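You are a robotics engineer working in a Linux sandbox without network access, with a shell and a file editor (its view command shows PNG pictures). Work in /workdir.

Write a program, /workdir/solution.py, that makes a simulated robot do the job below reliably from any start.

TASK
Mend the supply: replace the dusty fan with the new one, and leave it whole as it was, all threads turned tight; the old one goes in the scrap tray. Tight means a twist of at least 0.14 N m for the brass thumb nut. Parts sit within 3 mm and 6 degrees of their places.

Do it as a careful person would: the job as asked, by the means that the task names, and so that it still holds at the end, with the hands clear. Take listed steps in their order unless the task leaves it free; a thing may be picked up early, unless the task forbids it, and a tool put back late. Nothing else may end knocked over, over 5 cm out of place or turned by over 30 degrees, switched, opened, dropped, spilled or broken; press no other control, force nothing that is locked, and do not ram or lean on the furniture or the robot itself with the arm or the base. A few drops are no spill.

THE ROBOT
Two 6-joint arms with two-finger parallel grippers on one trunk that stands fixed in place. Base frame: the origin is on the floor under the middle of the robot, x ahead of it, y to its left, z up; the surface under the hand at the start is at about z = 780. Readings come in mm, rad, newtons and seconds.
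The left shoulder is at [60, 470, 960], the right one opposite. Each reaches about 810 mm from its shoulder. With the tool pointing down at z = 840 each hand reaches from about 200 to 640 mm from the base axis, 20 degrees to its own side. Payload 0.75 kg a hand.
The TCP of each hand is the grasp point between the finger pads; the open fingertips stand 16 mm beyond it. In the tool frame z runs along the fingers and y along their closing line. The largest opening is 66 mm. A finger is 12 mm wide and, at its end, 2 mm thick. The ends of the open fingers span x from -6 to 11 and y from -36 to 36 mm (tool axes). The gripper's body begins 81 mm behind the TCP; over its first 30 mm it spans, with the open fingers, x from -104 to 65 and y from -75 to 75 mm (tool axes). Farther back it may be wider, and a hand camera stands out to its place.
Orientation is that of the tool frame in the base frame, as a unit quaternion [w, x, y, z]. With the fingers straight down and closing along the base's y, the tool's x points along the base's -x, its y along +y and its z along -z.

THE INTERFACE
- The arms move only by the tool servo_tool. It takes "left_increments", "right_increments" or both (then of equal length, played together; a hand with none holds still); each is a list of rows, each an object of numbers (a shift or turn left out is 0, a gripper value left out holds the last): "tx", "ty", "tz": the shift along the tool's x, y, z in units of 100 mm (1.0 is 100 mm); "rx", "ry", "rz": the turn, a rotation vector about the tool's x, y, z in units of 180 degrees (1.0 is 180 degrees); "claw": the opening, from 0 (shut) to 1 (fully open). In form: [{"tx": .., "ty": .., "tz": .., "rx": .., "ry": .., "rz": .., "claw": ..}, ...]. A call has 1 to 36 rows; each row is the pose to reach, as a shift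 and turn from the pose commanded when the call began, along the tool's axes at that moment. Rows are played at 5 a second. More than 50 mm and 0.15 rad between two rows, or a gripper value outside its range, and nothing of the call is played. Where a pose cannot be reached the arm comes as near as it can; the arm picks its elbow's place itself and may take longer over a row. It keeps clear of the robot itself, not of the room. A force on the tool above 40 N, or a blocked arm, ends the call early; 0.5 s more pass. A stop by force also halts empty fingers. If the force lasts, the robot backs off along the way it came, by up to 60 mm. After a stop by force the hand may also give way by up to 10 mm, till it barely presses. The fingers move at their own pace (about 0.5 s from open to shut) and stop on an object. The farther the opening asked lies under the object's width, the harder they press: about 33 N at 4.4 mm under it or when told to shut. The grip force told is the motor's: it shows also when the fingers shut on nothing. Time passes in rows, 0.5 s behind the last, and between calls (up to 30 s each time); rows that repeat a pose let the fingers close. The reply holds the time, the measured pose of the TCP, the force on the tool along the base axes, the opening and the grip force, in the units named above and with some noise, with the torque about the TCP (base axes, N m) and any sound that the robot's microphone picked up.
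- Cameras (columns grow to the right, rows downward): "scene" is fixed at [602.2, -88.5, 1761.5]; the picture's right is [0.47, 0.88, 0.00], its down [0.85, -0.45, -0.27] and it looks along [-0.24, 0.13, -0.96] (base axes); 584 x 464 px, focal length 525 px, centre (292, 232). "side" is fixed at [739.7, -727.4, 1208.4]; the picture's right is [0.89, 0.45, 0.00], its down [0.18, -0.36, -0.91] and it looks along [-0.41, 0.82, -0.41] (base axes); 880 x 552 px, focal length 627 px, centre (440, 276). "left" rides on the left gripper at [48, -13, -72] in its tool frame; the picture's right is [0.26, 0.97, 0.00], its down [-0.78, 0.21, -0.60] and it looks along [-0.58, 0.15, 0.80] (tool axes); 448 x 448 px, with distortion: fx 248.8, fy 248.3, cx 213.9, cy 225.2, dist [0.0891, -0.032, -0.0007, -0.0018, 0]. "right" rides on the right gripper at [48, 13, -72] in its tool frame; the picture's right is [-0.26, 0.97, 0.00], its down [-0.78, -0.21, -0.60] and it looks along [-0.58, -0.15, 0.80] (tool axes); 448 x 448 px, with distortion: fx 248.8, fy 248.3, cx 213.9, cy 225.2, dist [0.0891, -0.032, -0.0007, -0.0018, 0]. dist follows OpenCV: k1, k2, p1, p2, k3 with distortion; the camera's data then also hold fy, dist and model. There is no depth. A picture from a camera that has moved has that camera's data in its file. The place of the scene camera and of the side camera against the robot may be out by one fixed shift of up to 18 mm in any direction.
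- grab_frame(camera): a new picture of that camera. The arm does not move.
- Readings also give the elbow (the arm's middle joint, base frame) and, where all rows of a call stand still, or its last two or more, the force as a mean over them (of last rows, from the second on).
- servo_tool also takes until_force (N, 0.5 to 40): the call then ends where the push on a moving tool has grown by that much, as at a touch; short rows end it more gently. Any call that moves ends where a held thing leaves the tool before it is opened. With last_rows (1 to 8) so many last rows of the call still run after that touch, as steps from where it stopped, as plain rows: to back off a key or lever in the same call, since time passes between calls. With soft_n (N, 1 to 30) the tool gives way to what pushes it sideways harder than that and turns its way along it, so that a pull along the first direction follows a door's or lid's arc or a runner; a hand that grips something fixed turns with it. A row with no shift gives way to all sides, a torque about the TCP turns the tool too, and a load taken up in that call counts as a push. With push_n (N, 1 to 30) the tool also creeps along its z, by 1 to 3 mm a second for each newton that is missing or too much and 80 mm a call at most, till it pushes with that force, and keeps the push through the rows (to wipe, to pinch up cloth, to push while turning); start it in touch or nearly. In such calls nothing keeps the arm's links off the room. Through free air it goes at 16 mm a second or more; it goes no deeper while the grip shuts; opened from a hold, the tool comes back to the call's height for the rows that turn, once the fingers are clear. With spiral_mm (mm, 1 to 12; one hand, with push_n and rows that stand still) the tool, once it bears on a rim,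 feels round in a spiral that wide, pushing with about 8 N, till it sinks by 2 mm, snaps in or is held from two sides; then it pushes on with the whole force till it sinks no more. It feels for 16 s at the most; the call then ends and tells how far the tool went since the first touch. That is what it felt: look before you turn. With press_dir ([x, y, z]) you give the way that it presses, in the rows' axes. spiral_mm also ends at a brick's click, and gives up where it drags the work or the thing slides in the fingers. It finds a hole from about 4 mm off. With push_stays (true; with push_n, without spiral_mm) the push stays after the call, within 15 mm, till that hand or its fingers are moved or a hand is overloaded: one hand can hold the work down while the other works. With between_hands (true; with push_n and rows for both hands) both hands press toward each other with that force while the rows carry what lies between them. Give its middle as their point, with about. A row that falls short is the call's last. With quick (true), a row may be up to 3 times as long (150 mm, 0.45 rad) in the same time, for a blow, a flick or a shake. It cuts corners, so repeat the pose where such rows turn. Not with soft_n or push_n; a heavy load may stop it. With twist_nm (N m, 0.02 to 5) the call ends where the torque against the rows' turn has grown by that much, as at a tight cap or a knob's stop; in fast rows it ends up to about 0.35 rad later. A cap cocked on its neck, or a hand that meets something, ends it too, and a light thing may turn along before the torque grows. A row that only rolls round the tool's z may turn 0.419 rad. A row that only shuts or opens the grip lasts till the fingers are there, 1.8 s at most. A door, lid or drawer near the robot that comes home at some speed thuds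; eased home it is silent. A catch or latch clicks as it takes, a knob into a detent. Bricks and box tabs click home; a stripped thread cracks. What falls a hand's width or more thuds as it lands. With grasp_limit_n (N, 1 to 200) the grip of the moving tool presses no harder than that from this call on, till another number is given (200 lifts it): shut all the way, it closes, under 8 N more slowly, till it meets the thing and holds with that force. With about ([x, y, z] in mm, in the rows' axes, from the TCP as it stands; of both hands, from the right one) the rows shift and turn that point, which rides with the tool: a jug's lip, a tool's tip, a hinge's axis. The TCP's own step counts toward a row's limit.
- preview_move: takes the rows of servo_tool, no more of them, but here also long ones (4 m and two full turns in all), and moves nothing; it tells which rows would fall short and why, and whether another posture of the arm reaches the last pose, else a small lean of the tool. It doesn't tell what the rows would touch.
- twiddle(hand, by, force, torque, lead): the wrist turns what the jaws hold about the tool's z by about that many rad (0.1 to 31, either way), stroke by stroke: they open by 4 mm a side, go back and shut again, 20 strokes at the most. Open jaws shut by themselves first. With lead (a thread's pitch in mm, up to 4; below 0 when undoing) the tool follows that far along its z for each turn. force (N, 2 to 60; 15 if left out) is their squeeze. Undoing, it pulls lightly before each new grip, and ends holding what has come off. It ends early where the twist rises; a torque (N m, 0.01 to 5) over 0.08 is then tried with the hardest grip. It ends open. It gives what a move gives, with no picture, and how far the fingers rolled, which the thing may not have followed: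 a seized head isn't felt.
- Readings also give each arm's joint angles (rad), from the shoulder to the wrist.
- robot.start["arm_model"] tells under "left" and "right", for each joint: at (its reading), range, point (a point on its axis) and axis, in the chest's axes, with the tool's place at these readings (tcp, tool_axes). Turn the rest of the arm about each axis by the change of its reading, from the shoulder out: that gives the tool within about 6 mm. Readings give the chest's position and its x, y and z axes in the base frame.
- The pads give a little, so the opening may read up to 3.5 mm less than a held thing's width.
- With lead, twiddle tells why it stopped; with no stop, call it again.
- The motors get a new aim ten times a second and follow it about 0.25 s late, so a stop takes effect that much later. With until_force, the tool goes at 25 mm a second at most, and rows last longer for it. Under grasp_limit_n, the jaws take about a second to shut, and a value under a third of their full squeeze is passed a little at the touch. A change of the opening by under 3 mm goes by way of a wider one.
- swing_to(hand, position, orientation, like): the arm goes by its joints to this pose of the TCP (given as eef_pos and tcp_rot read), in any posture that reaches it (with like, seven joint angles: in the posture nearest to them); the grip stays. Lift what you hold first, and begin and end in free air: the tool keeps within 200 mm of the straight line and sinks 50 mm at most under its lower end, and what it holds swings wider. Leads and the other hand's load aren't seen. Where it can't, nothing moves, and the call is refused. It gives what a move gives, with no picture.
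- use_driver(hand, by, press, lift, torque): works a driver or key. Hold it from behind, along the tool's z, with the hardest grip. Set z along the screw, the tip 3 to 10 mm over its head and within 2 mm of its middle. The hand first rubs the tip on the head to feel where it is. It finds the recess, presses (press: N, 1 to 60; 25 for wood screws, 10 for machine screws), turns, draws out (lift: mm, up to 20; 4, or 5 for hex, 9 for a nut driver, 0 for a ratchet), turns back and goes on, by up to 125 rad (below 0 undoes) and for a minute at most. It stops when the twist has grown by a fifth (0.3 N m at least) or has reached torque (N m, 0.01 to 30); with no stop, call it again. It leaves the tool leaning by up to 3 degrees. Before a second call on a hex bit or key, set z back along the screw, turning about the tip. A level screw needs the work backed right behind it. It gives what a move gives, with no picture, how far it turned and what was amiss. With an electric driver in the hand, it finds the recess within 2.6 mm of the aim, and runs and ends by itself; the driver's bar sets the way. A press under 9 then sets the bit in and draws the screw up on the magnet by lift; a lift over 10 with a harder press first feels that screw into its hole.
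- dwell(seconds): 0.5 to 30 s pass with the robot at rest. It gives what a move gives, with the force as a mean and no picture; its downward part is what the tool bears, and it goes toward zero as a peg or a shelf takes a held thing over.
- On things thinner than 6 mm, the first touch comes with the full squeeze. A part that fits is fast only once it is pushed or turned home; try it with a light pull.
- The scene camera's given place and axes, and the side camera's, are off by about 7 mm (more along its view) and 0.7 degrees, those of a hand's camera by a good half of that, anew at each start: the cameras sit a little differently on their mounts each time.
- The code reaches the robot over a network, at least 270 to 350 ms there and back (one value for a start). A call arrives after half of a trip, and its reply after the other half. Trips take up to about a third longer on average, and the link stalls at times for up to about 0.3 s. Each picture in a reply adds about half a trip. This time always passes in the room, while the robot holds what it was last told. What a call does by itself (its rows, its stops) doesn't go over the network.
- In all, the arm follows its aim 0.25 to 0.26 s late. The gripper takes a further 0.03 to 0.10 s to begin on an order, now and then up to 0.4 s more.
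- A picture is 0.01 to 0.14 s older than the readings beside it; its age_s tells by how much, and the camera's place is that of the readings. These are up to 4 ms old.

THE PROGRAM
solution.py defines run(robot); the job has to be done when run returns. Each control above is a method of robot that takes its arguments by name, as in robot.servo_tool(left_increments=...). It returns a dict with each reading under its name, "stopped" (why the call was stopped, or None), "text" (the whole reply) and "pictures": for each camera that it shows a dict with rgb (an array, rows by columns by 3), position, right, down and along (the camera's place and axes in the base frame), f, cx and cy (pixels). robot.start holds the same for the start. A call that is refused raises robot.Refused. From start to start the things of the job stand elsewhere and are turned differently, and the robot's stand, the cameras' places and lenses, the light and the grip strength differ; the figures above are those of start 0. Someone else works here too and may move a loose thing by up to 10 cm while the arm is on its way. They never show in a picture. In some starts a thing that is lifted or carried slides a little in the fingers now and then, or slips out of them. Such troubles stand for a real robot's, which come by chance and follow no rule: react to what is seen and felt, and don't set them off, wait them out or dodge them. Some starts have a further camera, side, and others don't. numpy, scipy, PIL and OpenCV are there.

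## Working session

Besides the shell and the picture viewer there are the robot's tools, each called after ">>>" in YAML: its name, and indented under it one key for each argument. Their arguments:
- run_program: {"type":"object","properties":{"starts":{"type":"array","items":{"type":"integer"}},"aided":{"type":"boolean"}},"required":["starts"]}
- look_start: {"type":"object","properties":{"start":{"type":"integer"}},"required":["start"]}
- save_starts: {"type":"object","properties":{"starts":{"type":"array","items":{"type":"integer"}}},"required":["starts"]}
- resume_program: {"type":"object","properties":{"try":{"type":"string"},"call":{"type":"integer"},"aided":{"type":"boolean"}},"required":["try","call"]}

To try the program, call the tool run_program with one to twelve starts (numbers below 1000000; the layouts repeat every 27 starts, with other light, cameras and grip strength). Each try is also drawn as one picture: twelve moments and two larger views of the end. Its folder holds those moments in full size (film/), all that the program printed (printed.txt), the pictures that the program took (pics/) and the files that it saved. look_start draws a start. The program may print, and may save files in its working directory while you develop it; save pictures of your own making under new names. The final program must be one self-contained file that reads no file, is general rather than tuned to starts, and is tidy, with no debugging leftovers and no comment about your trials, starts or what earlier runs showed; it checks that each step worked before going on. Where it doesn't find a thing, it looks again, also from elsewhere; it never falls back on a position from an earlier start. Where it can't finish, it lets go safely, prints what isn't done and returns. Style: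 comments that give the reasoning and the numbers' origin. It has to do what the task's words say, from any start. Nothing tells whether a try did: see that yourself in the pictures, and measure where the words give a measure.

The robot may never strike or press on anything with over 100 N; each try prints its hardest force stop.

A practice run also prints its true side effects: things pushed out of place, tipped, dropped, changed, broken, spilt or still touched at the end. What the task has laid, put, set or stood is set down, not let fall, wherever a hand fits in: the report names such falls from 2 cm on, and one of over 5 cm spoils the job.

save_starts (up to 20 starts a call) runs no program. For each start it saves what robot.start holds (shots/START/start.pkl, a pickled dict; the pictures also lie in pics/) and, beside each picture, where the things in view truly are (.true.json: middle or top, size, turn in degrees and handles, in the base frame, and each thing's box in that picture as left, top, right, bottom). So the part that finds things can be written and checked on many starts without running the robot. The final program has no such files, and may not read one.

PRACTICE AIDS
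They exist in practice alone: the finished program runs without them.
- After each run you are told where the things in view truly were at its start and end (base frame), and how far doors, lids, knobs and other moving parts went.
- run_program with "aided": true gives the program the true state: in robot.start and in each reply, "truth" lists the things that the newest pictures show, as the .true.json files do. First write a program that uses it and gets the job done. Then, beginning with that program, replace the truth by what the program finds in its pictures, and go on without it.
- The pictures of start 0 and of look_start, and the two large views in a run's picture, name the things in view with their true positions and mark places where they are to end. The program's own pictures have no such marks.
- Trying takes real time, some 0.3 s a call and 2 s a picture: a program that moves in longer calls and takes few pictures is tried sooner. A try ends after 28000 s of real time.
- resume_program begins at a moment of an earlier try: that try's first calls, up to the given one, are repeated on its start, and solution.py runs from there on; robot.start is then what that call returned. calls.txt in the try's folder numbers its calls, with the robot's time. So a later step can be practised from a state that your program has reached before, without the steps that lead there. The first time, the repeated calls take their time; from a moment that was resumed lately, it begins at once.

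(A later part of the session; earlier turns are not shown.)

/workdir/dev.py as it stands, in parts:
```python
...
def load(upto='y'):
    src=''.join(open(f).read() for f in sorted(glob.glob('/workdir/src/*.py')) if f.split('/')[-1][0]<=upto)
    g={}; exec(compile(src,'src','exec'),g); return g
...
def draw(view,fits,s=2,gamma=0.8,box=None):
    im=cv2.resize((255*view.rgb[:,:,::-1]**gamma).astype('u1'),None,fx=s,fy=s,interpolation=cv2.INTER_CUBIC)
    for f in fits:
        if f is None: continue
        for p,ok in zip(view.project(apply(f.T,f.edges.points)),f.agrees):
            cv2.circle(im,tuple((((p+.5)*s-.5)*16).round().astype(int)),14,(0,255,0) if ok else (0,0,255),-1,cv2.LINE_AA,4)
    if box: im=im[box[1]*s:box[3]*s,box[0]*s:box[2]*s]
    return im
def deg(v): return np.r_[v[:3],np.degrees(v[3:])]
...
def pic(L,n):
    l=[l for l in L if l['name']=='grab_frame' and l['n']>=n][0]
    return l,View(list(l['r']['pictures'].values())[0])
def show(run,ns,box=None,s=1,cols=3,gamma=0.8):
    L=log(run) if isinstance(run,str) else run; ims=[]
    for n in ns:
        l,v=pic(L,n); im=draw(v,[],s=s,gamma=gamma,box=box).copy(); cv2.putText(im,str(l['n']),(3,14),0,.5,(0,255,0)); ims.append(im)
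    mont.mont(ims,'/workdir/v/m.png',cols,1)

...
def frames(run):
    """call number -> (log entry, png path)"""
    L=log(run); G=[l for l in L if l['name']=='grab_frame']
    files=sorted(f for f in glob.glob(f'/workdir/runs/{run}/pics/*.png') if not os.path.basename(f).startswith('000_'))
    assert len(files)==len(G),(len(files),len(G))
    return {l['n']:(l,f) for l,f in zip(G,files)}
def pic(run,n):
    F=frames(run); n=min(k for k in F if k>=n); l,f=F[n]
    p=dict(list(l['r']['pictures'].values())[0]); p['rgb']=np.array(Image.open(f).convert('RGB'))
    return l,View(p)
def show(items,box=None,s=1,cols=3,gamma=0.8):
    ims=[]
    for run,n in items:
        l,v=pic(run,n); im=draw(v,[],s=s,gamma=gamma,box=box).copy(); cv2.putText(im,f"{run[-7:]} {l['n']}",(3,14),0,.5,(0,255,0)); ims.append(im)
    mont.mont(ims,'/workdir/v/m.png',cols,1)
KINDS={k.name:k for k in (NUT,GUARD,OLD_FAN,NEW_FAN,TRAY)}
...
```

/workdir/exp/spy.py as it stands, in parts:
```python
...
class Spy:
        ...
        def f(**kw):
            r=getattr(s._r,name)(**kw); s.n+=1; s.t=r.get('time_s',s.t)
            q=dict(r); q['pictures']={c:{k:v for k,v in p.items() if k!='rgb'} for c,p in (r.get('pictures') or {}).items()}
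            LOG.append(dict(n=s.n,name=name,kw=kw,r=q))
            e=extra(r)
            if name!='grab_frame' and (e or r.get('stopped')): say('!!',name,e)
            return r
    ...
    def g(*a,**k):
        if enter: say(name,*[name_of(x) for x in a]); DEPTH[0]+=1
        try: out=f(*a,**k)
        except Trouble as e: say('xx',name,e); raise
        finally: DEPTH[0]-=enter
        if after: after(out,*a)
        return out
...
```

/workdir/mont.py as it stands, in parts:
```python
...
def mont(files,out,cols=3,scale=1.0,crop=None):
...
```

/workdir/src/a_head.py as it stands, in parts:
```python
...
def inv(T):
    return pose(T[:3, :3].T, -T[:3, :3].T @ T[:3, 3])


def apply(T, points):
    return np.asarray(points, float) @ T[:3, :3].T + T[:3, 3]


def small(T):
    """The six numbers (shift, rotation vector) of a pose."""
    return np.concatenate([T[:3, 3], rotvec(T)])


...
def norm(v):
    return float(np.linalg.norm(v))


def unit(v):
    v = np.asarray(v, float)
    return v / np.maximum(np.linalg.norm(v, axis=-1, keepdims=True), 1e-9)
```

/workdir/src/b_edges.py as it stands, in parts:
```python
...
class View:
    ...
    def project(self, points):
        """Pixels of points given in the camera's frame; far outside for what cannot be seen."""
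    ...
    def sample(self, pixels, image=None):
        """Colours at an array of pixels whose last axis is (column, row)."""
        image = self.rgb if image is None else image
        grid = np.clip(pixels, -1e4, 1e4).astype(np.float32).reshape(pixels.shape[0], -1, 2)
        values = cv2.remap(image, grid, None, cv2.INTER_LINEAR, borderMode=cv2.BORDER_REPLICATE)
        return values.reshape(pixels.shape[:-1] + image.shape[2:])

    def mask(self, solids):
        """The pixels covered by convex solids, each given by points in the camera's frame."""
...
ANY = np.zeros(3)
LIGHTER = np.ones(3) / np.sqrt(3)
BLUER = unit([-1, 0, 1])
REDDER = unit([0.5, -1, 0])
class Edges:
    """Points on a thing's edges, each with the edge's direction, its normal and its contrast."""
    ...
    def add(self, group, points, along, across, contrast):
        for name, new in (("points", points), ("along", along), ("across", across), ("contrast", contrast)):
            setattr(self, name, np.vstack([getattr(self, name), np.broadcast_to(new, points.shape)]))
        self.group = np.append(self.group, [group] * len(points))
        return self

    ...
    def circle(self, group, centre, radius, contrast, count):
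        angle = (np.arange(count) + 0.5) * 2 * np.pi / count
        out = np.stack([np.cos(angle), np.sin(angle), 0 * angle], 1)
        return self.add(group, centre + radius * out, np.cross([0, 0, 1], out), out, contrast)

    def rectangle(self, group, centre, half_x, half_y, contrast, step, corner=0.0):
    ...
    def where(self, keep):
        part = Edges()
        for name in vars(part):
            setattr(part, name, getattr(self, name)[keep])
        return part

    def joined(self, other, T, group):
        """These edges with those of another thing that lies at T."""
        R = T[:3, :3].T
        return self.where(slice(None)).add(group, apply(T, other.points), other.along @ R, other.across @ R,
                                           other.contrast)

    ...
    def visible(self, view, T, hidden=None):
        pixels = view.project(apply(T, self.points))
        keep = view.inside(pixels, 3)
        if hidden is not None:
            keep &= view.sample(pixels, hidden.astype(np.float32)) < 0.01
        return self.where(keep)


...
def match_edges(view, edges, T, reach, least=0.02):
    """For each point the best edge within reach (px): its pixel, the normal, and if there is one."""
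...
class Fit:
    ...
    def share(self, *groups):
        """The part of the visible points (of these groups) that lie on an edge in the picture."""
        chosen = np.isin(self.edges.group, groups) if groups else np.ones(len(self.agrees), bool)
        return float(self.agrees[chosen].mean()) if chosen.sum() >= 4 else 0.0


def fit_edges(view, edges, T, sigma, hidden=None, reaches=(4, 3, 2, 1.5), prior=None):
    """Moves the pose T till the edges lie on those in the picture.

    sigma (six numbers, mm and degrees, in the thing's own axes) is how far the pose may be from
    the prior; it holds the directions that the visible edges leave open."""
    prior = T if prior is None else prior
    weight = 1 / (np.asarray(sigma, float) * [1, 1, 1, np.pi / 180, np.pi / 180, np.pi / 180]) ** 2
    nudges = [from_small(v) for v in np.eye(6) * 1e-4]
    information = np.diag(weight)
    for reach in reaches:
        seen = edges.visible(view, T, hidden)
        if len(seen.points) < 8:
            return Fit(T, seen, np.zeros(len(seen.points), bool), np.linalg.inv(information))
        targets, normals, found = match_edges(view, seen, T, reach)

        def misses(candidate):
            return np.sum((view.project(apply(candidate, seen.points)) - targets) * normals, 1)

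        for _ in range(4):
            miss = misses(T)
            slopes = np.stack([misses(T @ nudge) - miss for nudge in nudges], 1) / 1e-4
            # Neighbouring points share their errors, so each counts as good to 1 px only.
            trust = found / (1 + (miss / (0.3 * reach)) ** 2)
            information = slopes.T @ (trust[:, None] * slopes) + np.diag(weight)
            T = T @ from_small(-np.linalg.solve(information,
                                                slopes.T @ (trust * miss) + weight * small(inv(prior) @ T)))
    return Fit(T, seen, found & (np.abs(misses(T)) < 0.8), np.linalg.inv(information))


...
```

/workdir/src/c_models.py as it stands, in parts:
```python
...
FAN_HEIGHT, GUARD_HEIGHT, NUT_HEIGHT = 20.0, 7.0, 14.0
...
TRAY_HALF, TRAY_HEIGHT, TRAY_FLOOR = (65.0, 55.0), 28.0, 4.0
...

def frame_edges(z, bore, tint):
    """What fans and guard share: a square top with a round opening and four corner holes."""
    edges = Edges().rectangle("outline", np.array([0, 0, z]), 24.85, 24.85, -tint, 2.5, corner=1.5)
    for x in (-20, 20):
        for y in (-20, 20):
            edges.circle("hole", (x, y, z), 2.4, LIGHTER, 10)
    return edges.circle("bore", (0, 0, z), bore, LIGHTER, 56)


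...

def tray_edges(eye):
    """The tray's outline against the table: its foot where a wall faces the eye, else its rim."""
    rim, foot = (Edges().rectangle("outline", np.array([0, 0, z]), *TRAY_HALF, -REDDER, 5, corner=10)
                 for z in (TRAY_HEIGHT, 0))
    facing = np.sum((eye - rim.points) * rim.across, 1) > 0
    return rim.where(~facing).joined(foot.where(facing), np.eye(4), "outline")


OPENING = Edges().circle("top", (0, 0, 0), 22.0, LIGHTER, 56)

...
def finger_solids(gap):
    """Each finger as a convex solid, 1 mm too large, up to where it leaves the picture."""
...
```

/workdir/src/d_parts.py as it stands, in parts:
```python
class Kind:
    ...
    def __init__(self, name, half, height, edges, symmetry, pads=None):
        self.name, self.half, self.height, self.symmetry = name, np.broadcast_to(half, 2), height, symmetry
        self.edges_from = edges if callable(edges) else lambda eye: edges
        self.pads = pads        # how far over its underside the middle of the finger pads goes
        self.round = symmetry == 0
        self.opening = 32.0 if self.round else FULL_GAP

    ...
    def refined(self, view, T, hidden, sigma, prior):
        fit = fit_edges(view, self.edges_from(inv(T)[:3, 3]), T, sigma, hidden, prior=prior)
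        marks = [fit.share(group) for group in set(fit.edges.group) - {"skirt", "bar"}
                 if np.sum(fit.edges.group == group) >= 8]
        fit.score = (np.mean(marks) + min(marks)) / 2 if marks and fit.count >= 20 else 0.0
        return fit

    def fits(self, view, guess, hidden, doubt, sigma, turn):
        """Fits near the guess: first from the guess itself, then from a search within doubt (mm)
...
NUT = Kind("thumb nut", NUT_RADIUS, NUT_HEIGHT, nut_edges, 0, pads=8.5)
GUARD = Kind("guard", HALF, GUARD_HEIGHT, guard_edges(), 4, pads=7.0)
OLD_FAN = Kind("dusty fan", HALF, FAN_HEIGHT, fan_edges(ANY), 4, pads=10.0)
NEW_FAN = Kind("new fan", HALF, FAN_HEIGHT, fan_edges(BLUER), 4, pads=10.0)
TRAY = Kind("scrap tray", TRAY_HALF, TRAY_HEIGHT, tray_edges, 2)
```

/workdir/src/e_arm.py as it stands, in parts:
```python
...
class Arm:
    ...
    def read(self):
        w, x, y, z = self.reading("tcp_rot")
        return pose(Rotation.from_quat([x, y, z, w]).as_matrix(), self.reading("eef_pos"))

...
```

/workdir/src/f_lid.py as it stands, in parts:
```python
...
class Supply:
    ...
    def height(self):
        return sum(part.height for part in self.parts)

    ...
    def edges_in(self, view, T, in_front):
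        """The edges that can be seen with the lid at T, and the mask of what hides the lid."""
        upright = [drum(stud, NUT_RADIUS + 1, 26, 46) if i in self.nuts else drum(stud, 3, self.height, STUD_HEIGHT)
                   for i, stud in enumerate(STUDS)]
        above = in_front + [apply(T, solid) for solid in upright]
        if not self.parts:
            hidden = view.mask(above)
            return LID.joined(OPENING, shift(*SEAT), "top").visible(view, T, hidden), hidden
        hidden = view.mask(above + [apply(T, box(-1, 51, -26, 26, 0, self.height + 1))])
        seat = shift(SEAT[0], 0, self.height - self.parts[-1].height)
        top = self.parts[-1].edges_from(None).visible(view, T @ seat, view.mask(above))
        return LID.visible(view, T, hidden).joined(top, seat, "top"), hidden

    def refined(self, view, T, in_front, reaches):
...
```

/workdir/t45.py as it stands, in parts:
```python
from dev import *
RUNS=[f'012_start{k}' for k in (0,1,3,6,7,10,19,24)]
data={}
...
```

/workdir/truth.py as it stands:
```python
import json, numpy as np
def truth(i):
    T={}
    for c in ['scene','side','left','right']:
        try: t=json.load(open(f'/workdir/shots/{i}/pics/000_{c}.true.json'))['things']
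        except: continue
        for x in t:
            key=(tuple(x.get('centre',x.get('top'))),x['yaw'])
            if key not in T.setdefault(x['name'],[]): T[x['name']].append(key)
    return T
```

```bash
cd /workdir && python3 - <<'EOF'
from dev import *
RUNS=[f'012_start{k}' for k in (0,1,3,6,7,10,19,24)]
items=[]
for run in RUNS:
    F=frames(run)
    h=[(n,round(float(f['score']),2)) for n,(l,_) in F.items() for f in l.get('fits',[]) if f['kind']=='held guard']
    print(run,h[:22])
    items+= [(run,h[0][0]),(run,h[3][0])]
    if len(h)>7: items+=[(run,h[7][0])]
ims=[]
for run,n in items[:12]:
    l,v=pic(run,n); im=draw(v,[],s=2,gamma=0.6,box=(100,90,340,290)).copy(); cv2.putText(im,f"{run[-7:]} {l['n']}",(3,14),0,.5,(0,255,0)); ims.append(im)
mont.mont(ims,'/workdir/v/m.png',3,1)
EOF
```

```text
012_start0 [(138, 0.69), (140, 0.79), (142, 0.69), (146, 0.15), (314, 0.16), (317, 0.27), (319, 0.33), (321, 0.31), (323, 0.27), (325, 0.26), (327, 0.34), (329, 0.25), (331, 0.23), (333, 0.22), (335, 0.21), (337, 0.19), (339, 0.25), (341, 0.21), (343, 0.16), (345, 0.2), (347, 0.19), (352, 0.15)]
012_start1 [(172, 0.68), (174, 0.78), (176, 0.35), (180, 0.25)]
012_start3 [(178, 0.37), (180, 0.68), (182, 0.71), (186, 0.18), (384, 0.34), (387, 0.65), (389, 0.69), (391, 0.69), (393, 0.68), (395, 0.7), (397, 0.69), (399, 0.69), (401, 0.69), (403, 0.7), (405, 0.7), (407, 0.72), (409, 0.69), (411, 0.7), (413, 0.7), (415, 0.72), (417, 0.7), (419, 0.7)]
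012_start6 [(139, 0.7), (141, 0.72), (143, 0.77), (147, 0.31), (390, 0.29), (393, 0.27), (395, 0.65), (398, 0.69), (400, 0.69), (402, 0.68), (404, 0.67), (406, 0.66), (408, 0.68), (410, 0.66), (412, 0.66), (414, 0.67), (416, 0.71), (418, 0.21), (420, 0.7), (422, 0.71), (425, 0.74), (430, 0.28)]
012_start7 [(164, 0.31), (166, 0.78), (168, 0.77), (172, 0.17), (368, 0.22), (371, 0.65), (373, 0.73), (375, 0.79), (377, 0.78), (379, 0.77), (381, 0.77), (383, 0.78), (385, 0.76), (387, 0.77), (389, 0.77), (391, 0.75), (393, 0.75), (395, 0.73), (397, 0.76), (399, 0.76), (401, 0.74), (406, 0.18)]
012_start10 [(136, 0.7), (138, 0.76), (140, 0.73), (144, 0.18), (313, 0.34), (316, 0.28), (318, 0.7), (320, 0.69), (322, 0.69), (324, 0.68), (326, 0.68), (328, 0.72), (330, 0.67), (332, 0.77), (334, 0.75), (340, 0.77)]
012_start19 [(152, 0.69), (154, 0.72), (156, 0.74), (160, 0.33), (361, 0.32), (364, 0.31), (366, 0.69), (368, 0.69), (370, 0.72), (372, 0.78), (374, 0.25), (376, 0.66), (379, 0.68)]
012_start24 [(133, 0.73), (135, 0.85), (137, 0.77), (141, 0.13), (369, 0.7), (372, 0.7), (374, 0.72), (376, 0.76), (378, 0.77), (380, 0.74), (382, 0.77), (384, 0.76), (386, 0.82), (388, 0.65), (392, 0.75)]
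```

View /workdir/v/m.png

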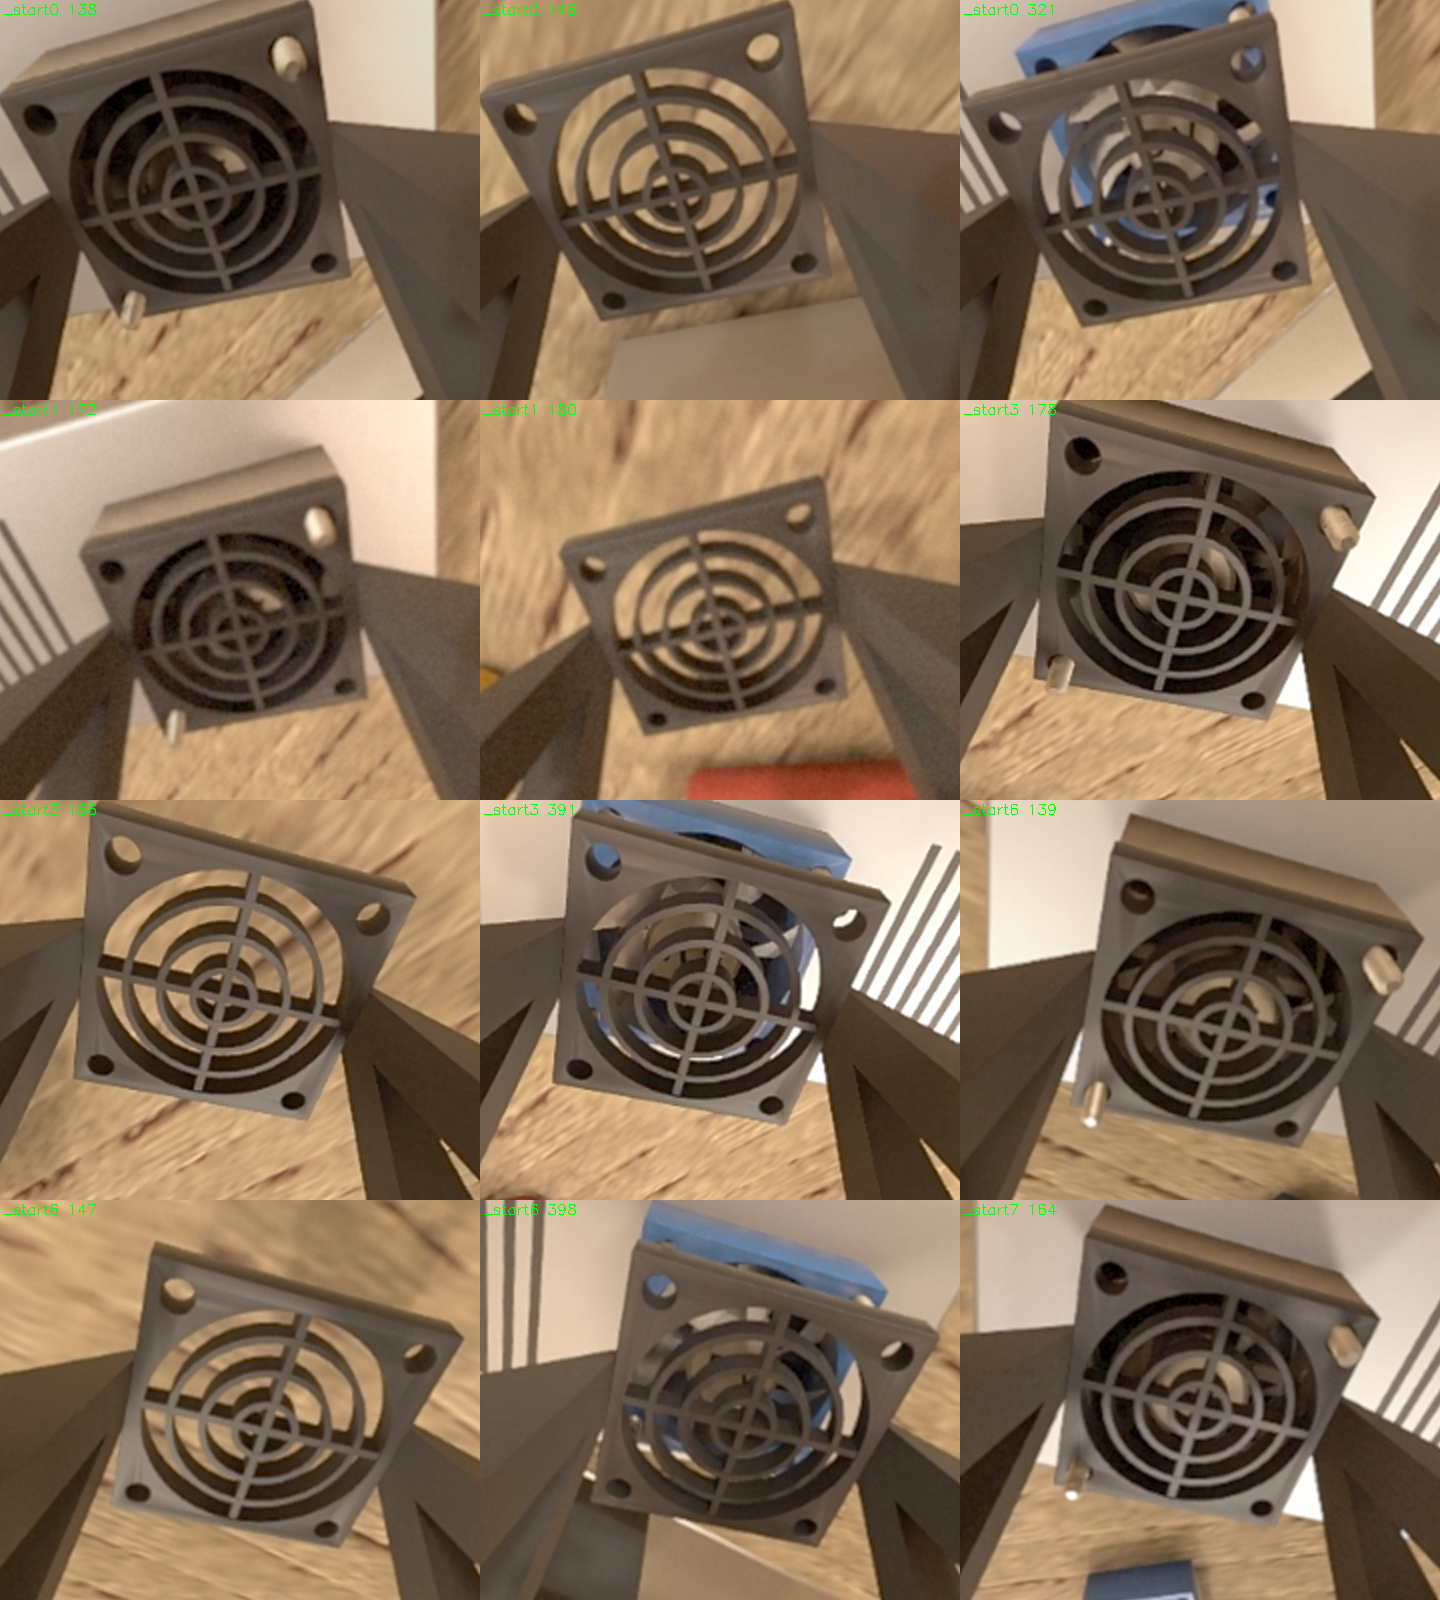

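```bash
cd /workdir && python3 - <<'EOF'
import re
p='src/c_models.py'; s=open(p).read()
a=s.index('def frame_edges'); b=s.index('def tray_edges')
s=s[:a]+'''def outline(eye, half, height, contrast, step, corner):
    """A box's outline against what lies behind it: its foot where a wall faces the eye, else its rim."""
    rim, foot = (Edges().rectangle("outline", np.array([0, 0, z]), *half, contrast, step, corner) for z in (height, 0))
    facing = np.sum((eye - rim.points) * rim.across, 1) > 0
    return rim.where(~facing).joined(foot.where(facing), np.eye(4), "outline")


def frame_edges(edges, z, bore):
    """Adds what fans and guard share: a round opening and four corner holes in a top at this height."""
    for x in (-20, 20):
        for y in (-20, 20):
            edges.circle("hole", (x, y, z), 2.4, LIGHTER, 10)
    return edges.circle("bore", (0, 0, z), bore, LIGHTER, 56)


def fan_edges(eye, tint):
    edges = outline(eye, (24.85, 24.85), FAN_HEIGHT, -tint, 2.5, 1.5)
    return frame_edges(edges, FAN_HEIGHT, 22.95).circle("label", (0, 0, FAN_HEIGHT - 0.5), 10.5, -LIGHTER, 28)


def guard_edges(eye):
    """Beyond an edge of the grille the eye sees either its wall, which is darker, or whatever lies
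    under the guard.  Where it sees only a sliver of wall, the two edges run into each other."""
    edges = frame_edges(Edges(), GUARD_HEIGHT, 22.3)
    for radius in (11.5, 17.5):
        for side in (-1, 1):
            edges.circle("ring", (0, 0, GUARD_HEIGHT), radius + 0.85 * side, -side * LIGHTER, 32)
    edges = edges.where(np.abs(edges.points[:, :2]).min(1) > 2.0)
    for along, across in (np.eye(3)[[0, 1]], np.eye(3)[[1, 0]]):
        for far in (-20.3, -14.5, -8.5, 8.5, 14.5, 20.3):
            for side in (-1, 1):
                middle = far * along + side * across + (0, 0, GUARD_HEIGHT)
                edges.add("bar", middle[None], along, side * across, -LIGHTER)
    wall = -np.sum(unit(eye - edges.points) * edges.across, 1) * np.sign(edges.contrast[:, 0])
    edges.contrast[wall < 0.03] = ANY
    edges = edges.where((wall < 0.03) | (wall > 0.15))
    return edges.joined(outline(eye, (24.85, 24.85), GUARD_HEIGHT, ANY, 2.5, 1.5), np.eye(4), "outline")


def nut_edges(eye):
    """The outline of a thumb nut's head, and its hole, as seen from the point eye."""
    near = unit([eye[0], eye[1], 0])
    top = Edges().circle("rim", (0, 0, NUT_HEIGHT - 0.4), 9.7, ANY, 64)
    low = Edges().circle("skirt", (0, 0, 4.0), 9.7, ANY, 64)
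    edges = top.where(top.across @ near < 0.2).joined(low.where(low.across @ near > 0.3), np.eye(4), "skirt")
    return edges.circle("hole", (0, 0, NUT_HEIGHT), 2.1, LIGHTER, 24)


'''+s[b:]
a=s.index('def tray_edges'); b=s.index('OPENING =')
s=s[:a]+'''def tray_edges(eye):
    return outline(eye, TRAY_HALF, TRAY_HEIGHT, -REDDER, 5, 10)


'''+s[b:]
open(p,'w').write(s)
p='src/d_parts.py'; s=open(p).read()
s=s.replace('''        self.edges_from = edges if callable(edges) else lambda eye: edges
''','''        self.edges_from = edges
''').replace('guard_edges(), 4','guard_edges, 4').replace('fan_edges(ANY)','lambda eye: fan_edges(eye, ANY)').replace('fan_edges(BLUER)','lambda eye: fan_edges(eye, BLUER)')
s=s.replace('''T, sigma, hidden, prior=prior)''','''T, sigma, hidden, (6, 4, 3, 2, 1.5), prior,
                        rough=0.45 if self.round else 0.3)''')
open(p,'w').write(s)
p='src/b_edges.py'; s=open(p).read()
s=s.replace('reaches=(4, 3, 2, 1.5), prior=None):','reaches=(4, 3, 2, 1.5), prior=None, rough=0.0):')
s=s.replace('''it holds the directions that the visible edges leave open."""''','''it holds the directions that the visible edges leave open.  A point agrees with the
    picture if it lies within 0.8 px of an edge, or within the mm by which the model is rough."""''')
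s=s.replace("found & (np.abs(misses(T)) < 0.8)","found & (np.abs(misses(T)) < max(0.8, rough * view.f[0] / T[2, 3]))")
open(p,'w').write(s)
p='src/f_lid.py'; s=open(p).read()
s=s.replace("edges_from(None)","edges_from(inv(T @ seat)[:3, 3])")
open(p,'w').write(s)
EOF
cat > t46.py <<'EOF'
# refit all logged part fits with the present models
from dev import *
import sys,collections
RUNS=[f'012_start{k}' for k in (0,1,3,6,7,10,19,24)]
want=sys.argv[1:]; rng=np.random.default_rng(0)
res=collections.defaultdict(list)
for run in RUNS:
    for n,(l,_) in sorted(frames(run).items()):
        fs=l.get('fits',[])
        for f in fs:
            if f['kind'] not in want: continue
            if len(res[f['kind'],run])>25 and n%3: continue
            l,v=pic(run,n); k=KINDS[f['kind'].replace('held ','')]; held='held' in f['kind']
            hidden=v.mask([apply(f['mount'],s) for s in finger_solids(f['gap'])])
            guess=f['T']
            lid=[g for g in fs if g['kind']=='lid' and g['hold'] is not None]
            if held and lid: guess=f['mount']@lid[0]['hold']
            sigma=((3,.5,1.5,.7,3,.01) if k.round else (3,3,3,3,3,2)) if held else ((30,30,4,2,2,.01) if k.round else (30,30,6,2,2,10))
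            best=None
            for i,fit in enumerate(k.fits(v,guess,hidden,10,sigma,4)):
                if best is None or fit.score>best.score: best=fit
                if fit.score>0.72: break
            H=inv(f['mount'])@best.T
            res[f['kind'],run].append((n,f['score'],best.score,i,{g:round(best.share(g),2) for g in sorted(set(map(str,best.edges.group)))},H,deg(small(inv(f['T'])@best.T))))
pickle.dump(dict(res),open('refit.pkl','wb'))
for (kind,run),r in res.items():
    if not r: continue
    a=np.array([x[1:4] for x in r]); w=min(r,key=lambda x:x[2]); d=np.array([x[6] for x in r])
    print(kind,run[9:],len(r),'old',np.percentile(a[:,0],[0,50]).round(2),'new',np.percentile(a[:,1],[0,10,50]).round(2),'searched',(a[:,2]>0).sum(),'worst',w[0],list(w[4].values()),'d',np.median(d,0).round(1))
    print('     groups',{g:round(float(np.median([x[4].get(g,0) for x in r])),2) for g in w[4]})
EOF
python3 t46.py 'held guard' guard
```

```text
held guard 0 42 old [0.15 0.27] new [0.37 0.62 0.69] searched 32 worst 337 [0.22, 0.63, 0.32, 0.34, 0.38] d [ 0.4  1.5  2.4 -0.2  0.3 -0.2]
     groups {'bar': 0.62, 'bore': 0.93, 'hole': 0.78, 'outline': 0.93, 'ring': 0.58}
guard 0 26 old [0.76 0.89] new [0.86 0.87 0.92] searched 0 worst 378 [0.67, 0.98, 0.92, 0.93, 0.81] d [-0.  -0.  -0.1 -0.1  0.2 -0.1]
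     groups {'bar': 0.94, 'bore': 0.95, 'hole': 0.97, 'outline': 0.93, 'ring': 0.9}
held guard 1 4 old [0.25 0.51] new [0.6  0.62 0.74] searched 2 worst 180 [0.39, 0.96, 0.95, 0.98, 0.38] d [ 0.  -0.1  0.4  0.2  0.1 -0.1]
     groups {'bar': 0.56, 'bore': 0.95, 'hole': 0.91, 'outline': 0.94, 'ring': 0.66}
guard 1 1 old [0.85 0.85] new [0.85 0.85 0.85] searched 0 worst 190 [1.0, 0.91, 1.0, 0.87, 0.8] d [-0.  -0.1 -0.2 -0.   0.2 -0. ]
     groups {'bar': 1.0, 'bore': 0.91, 'hole': 1.0, 'outline': 0.87, 'ring': 0.8}
held guard 3 30 old [0.18 0.69] new [0.68 0.73 0.78] searched 3 worst 447 [0.65, 0.98, 0.56, 0.86, 0.78] d [ 0.  -0.  -0.   0.3  0.1  0. ]
     groups {'bar': 0.59, 'bore': 0.98, 'hole': 0.75, 'outline': 0.95, 'ring': 0.73}
guard 3 6 old [0.82 0.96] new [0.83 0.85 0.93] searched 0 worst 379 [0.61, 1.0, 0.75, 0.93, 0.92] d [-0.   0.1 -0.1  0.6  0.1 -0.1]
     groups {'bar': 0.78, 'bore': 1.0, 'hole': 0.93, 'outline': 0.95, 'ring': 0.97}
held guard 6 34 old [0.19 0.67] new [0.67 0.71 0.76] searched 5 worst 390 [0.55, 0.8, 0.84, 0.84, 0.58] d [-0.   0.  -0.1  0.1  0.  -0. ]
     groups {'bar': 0.64, 'bore': 0.93, 'hole': 0.84, 'outline': 0.93, 'ring': 0.71}
guard 6 25 old [0.76 0.91] new [0.79 0.85 0.93] searched 0 worst 381 [0.86, 0.89, 0.97, 0.71, 0.94] d [-0.   0.1 -0.2  0.2  0.  -0. ]
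     groups {'bar': 0.92, 'bore': 1.0, 'hole': 0.97, 'outline': 0.91, 'ring': 0.96}
held guard 7 28 old [0.17 0.76] new [0.67 0.74 0.79] searched 3 worst 164 [0.62, 1.0, 0.49, 0.97, 0.92] d [ 0.  -0.  -0.   0.3  0.  -0. ]
     groups {'bar': 0.7, 'bore': 0.93, 'hole': 0.79, 'outline': 0.91, 'ring': 0.78}
guard 7 14 old [0.87 0.93] new [0.89 0.91 0.93] searched 0 worst 432 [0.72, 0.98, 0.86, 0.93, 0.9] d [-0.   0.  -0.1  0.3 -0.  -0. ]
     groups {'bar': 1.0, 'bore': 1.0, 'hole': 0.97, 'outline': 0.94, 'ring': 0.98}
held guard 10 16 old [0.18 0.7 ] new [0.68 0.71 0.75] searched 4 worst 313 [0.56, 0.95, 0.81, 0.93, 0.56] d [ 0.   0.1 -0.1  0.2 -0.1 -0.1]
     groups {'bar': 0.72, 'bore': 0.92, 'hole': 0.81, 'outline': 0.95, 'ring': 0.7}
guard 10 7 old [0.9  0.92] new [0.9  0.9  0.92] searched 0 worst 308 [0.83, 1.0, 0.94, 0.86, 0.98] d [ 0.   0.1 -0.1  0.1 -0.1 -0. ]
     groups {'bar': 0.89, 'bore': 1.0, 'hole': 1.0, 'outline': 0.93, 'ring': 0.95}
held guard 19 13 old [0.25 0.69] new [0.65 0.7  0.75] searched 5 worst 374 [0.64, 0.98, 0.5, 0.93, 0.82] d [-0.  -0.  -0.1  0.3 -0.2 -0.1]
     groups {'bar': 0.67, 'bore': 0.95, 'hole': 0.71, 'outline': 0.92, 'ring': 0.77}
guard 19 7 old [0.83 0.89] new [0.82 0.83 0.87] searched 0 worst 356 [0.78, 1.0, 0.76, 0.84, 0.9] d [ 0.   0.  -0.   0.3  0.  -0. ]
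     groups {'bar': 0.83, 'bore': 1.0, 'hole': 1.0, 'outline': 0.84, 'ring': 0.94}
held guard 24 15 old [0.13 0.75] new [0.77 0.79 0.83] searched 1 worst 392 [0.61, 1.0, 0.67, 0.97, 0.89] d [-0.   0.1 -0.1  0.2 -0.1 -0. ]
     groups {'bar': 0.67, 'bore': 0.95, 'hole': 0.89, 'outline': 0.97, 'ring': 0.8}
guard 24 6 old [0.88 0.97] new [0.87 0.88 0.96] searched 0 worst 364 [0.72, 1.0, 0.89, 0.99, 0.81] d [-0.   0.1 -0.1  0.2 -0.2 -0. ]
     groups {'bar': 0.8, 'bore': 1.0, 'hole': 0.96, 'outline': 0.97, 'ring': 1.0}
```

```bash
cd /workdir && cat > t47.py <<'EOF'
from dev import *
R=pickle.load(open('refit.pkl','rb'))
ims=[]
for run,n in [('012_start0',146),('012_start0',337),('012_start3',186),('012_start6',398),('012_start1',180),('012_start3',178)]:
    x=[x for x in R['held guard',run] if x[0]==n][0]; l,v=pic(run,n); f=[f for f in l['fits'] if f['kind']=='held guard'][0]
    T=f['mount']@x[5]; hidden=v.mask([apply(f['mount'],s) for s in finger_solids(f['gap'])])
    fit=GUARD.refined(v,T,hidden,(3,3,3,3,3,2),T); print(run,n,fit.score,x[5][:3,3])
    c=v.project(apply(T,[[0,0,7]]))[0].round().astype(int)
    ims.append(draw(v,[fit],s=3,gamma=.6,box=(c[0]-100,c[1]-105,c[0]+100,c[1]+75)))
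mont.mont(ims,'/workdir/v/m.png',3,1)
EOF
python3 t47.py
```

```text
012_start0 146 0.6955262514054887 [ 1.95  0.05 18.13]
012_start0 337 0.3458171814794363 [ 1.14  0.46 18.85]
012_start3 186 0.7606654468412943 [ 2.   -0.06 15.77]
012_start6 398 0.7674094070750925 [ 2.05  0.06 16.29]
012_start1 180 0.5983673263774674 [ 0.89 -0.07 16.84]
012_start3 178 0.700061692317683 [ 1.9  -0.06 15.99]
```

View /workdir/v/m.png

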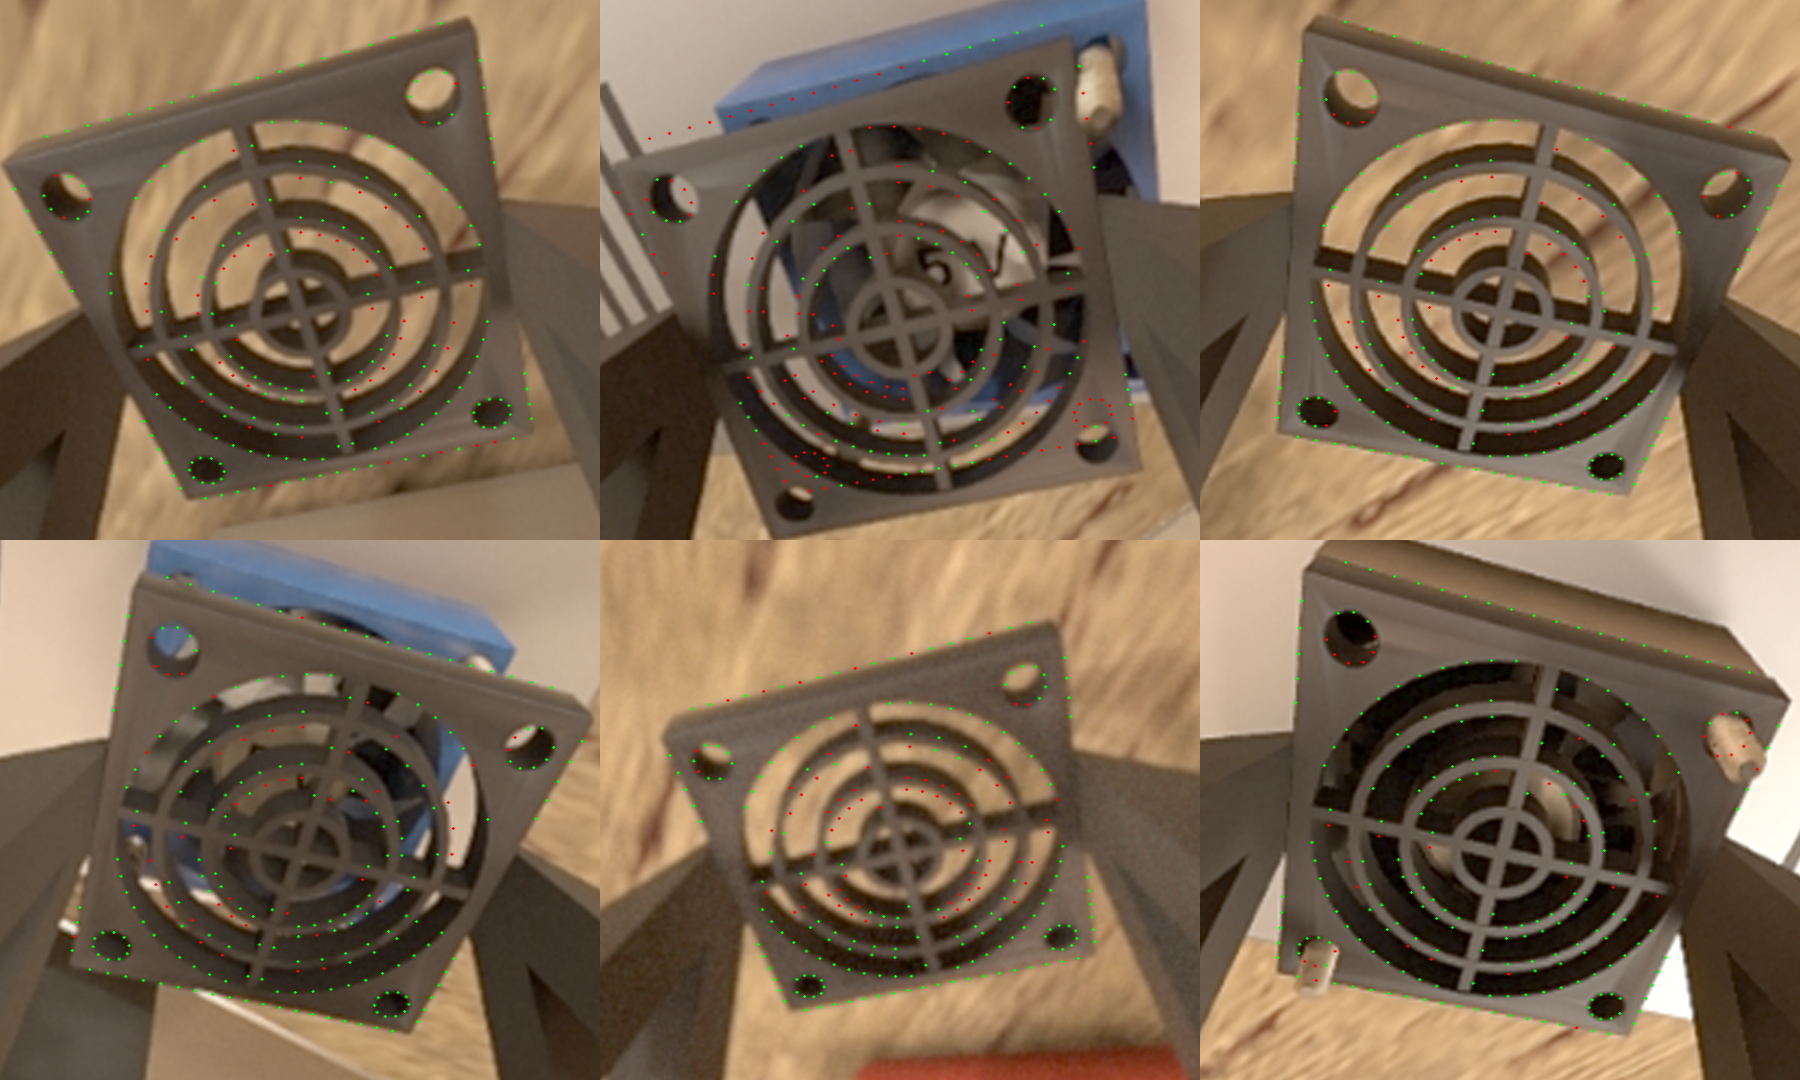

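```bash
cd /workdir && cat > t48.py <<'EOF'
from dev import *
import collections
R=pickle.load(open('refit.pkl','rb'))
res=collections.defaultdict(list)
for (kind,run),r in R.items():
    for x in r[::3]:
        if x[2]<0.6: continue
        l,v=pic(run,x[0]); f=[f for f in l['fits'] if f['kind']==kind][0]; T=f['mount']@x[5]; px=v.f[0]/T[2,3]
        if px<2: continue
        hidden=v.mask([apply(f['mount'],s) for s in finger_solids(f['gap'])])
        e=GUARD.edges_from(inv(T)[:3,3]).visible(v,T,hidden)
        t,nr,found=match_edges(v,e,T,2,0.02)
        pix=v.project(apply(T,e.points)); scale=np.abs(np.sum((v.project(apply(T,e.points+e.across))-pix)*nr,1))
        off=np.sum((t-pix)*nr,1)/scale
        lighter=(v.sample((t+nr*1.2)[None])[0]-v.sample((t-nr*1.2)[None])[0]).sum(1)>0
        rad=np.linalg.norm(e.points[:,:2],axis=1).round(2)
        for g,ra,o,fo,li,c in zip(e.group,rad,off,found,lighter,e.contrast):
            if fo: res[str(g),float(ra) if g in('ring','bore') else 0,bool(c.any()),bool(li)].append(o)
for k in sorted(res): print(k,len(res[k]),np.percentile(res[k],[25,50,75]).round(2))
EOF
python3 t48.py
```

```text
('bar', 0, False, False) 749 [-0.4  -0.3  -0.21]
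('bar', 0, False, True) 123 [-0.59 -0.5  -0.38]
('bar', 0, True, False) 674 [-0.04  0.03  0.08]
('bore', 22.3, False, False) 510 [0.   0.04 0.11]
('bore', 22.3, False, True) 819 [-0.07 -0.02  0.02]
('bore', 22.3, True, True) 1962 [0.03 0.07 0.12]
('hole', 0, False, False) 387 [0.01 0.12 0.2 ]
('hole', 0, False, True) 1167 [0.02 0.08 0.16]
('hole', 0, True, True) 1250 [0.09 0.19 0.27]
('outline', 0, False, False) 608 [-0.07  0.02  0.08]
('outline', 0, False, True) 4402 [-0.07  0.    0.08]
('ring', 10.65, False, False) 285 [0.28 0.35 0.39]
('ring', 10.65, False, True) 488 [0.17 0.22 0.28]
('ring', 10.65, True, True) 894 [-0.05 -0.01  0.04]
('ring', 12.35, False, False) 888 [-0.22 -0.13  0.23]
('ring', 12.35, False, True) 232 [-0.45 -0.35 -0.25]
('ring', 12.35, True, False) 608 [-0.12 -0.07 -0.04]
('ring', 16.65, False, False) 261 [0.2  0.28 0.33]
('ring', 16.65, False, True) 458 [0.13 0.19 0.24]
('ring', 16.65, True, True) 968 [-0.13 -0.08 -0.02]
('ring', 18.35, False, False) 979 [-0.35 -0.23 -0.09]
('ring', 18.35, False, True) 218 [-0.43 -0.36 -0.27]
('ring', 18.35, True, False) 497 [-0.18 -0.14 -0.11]
```

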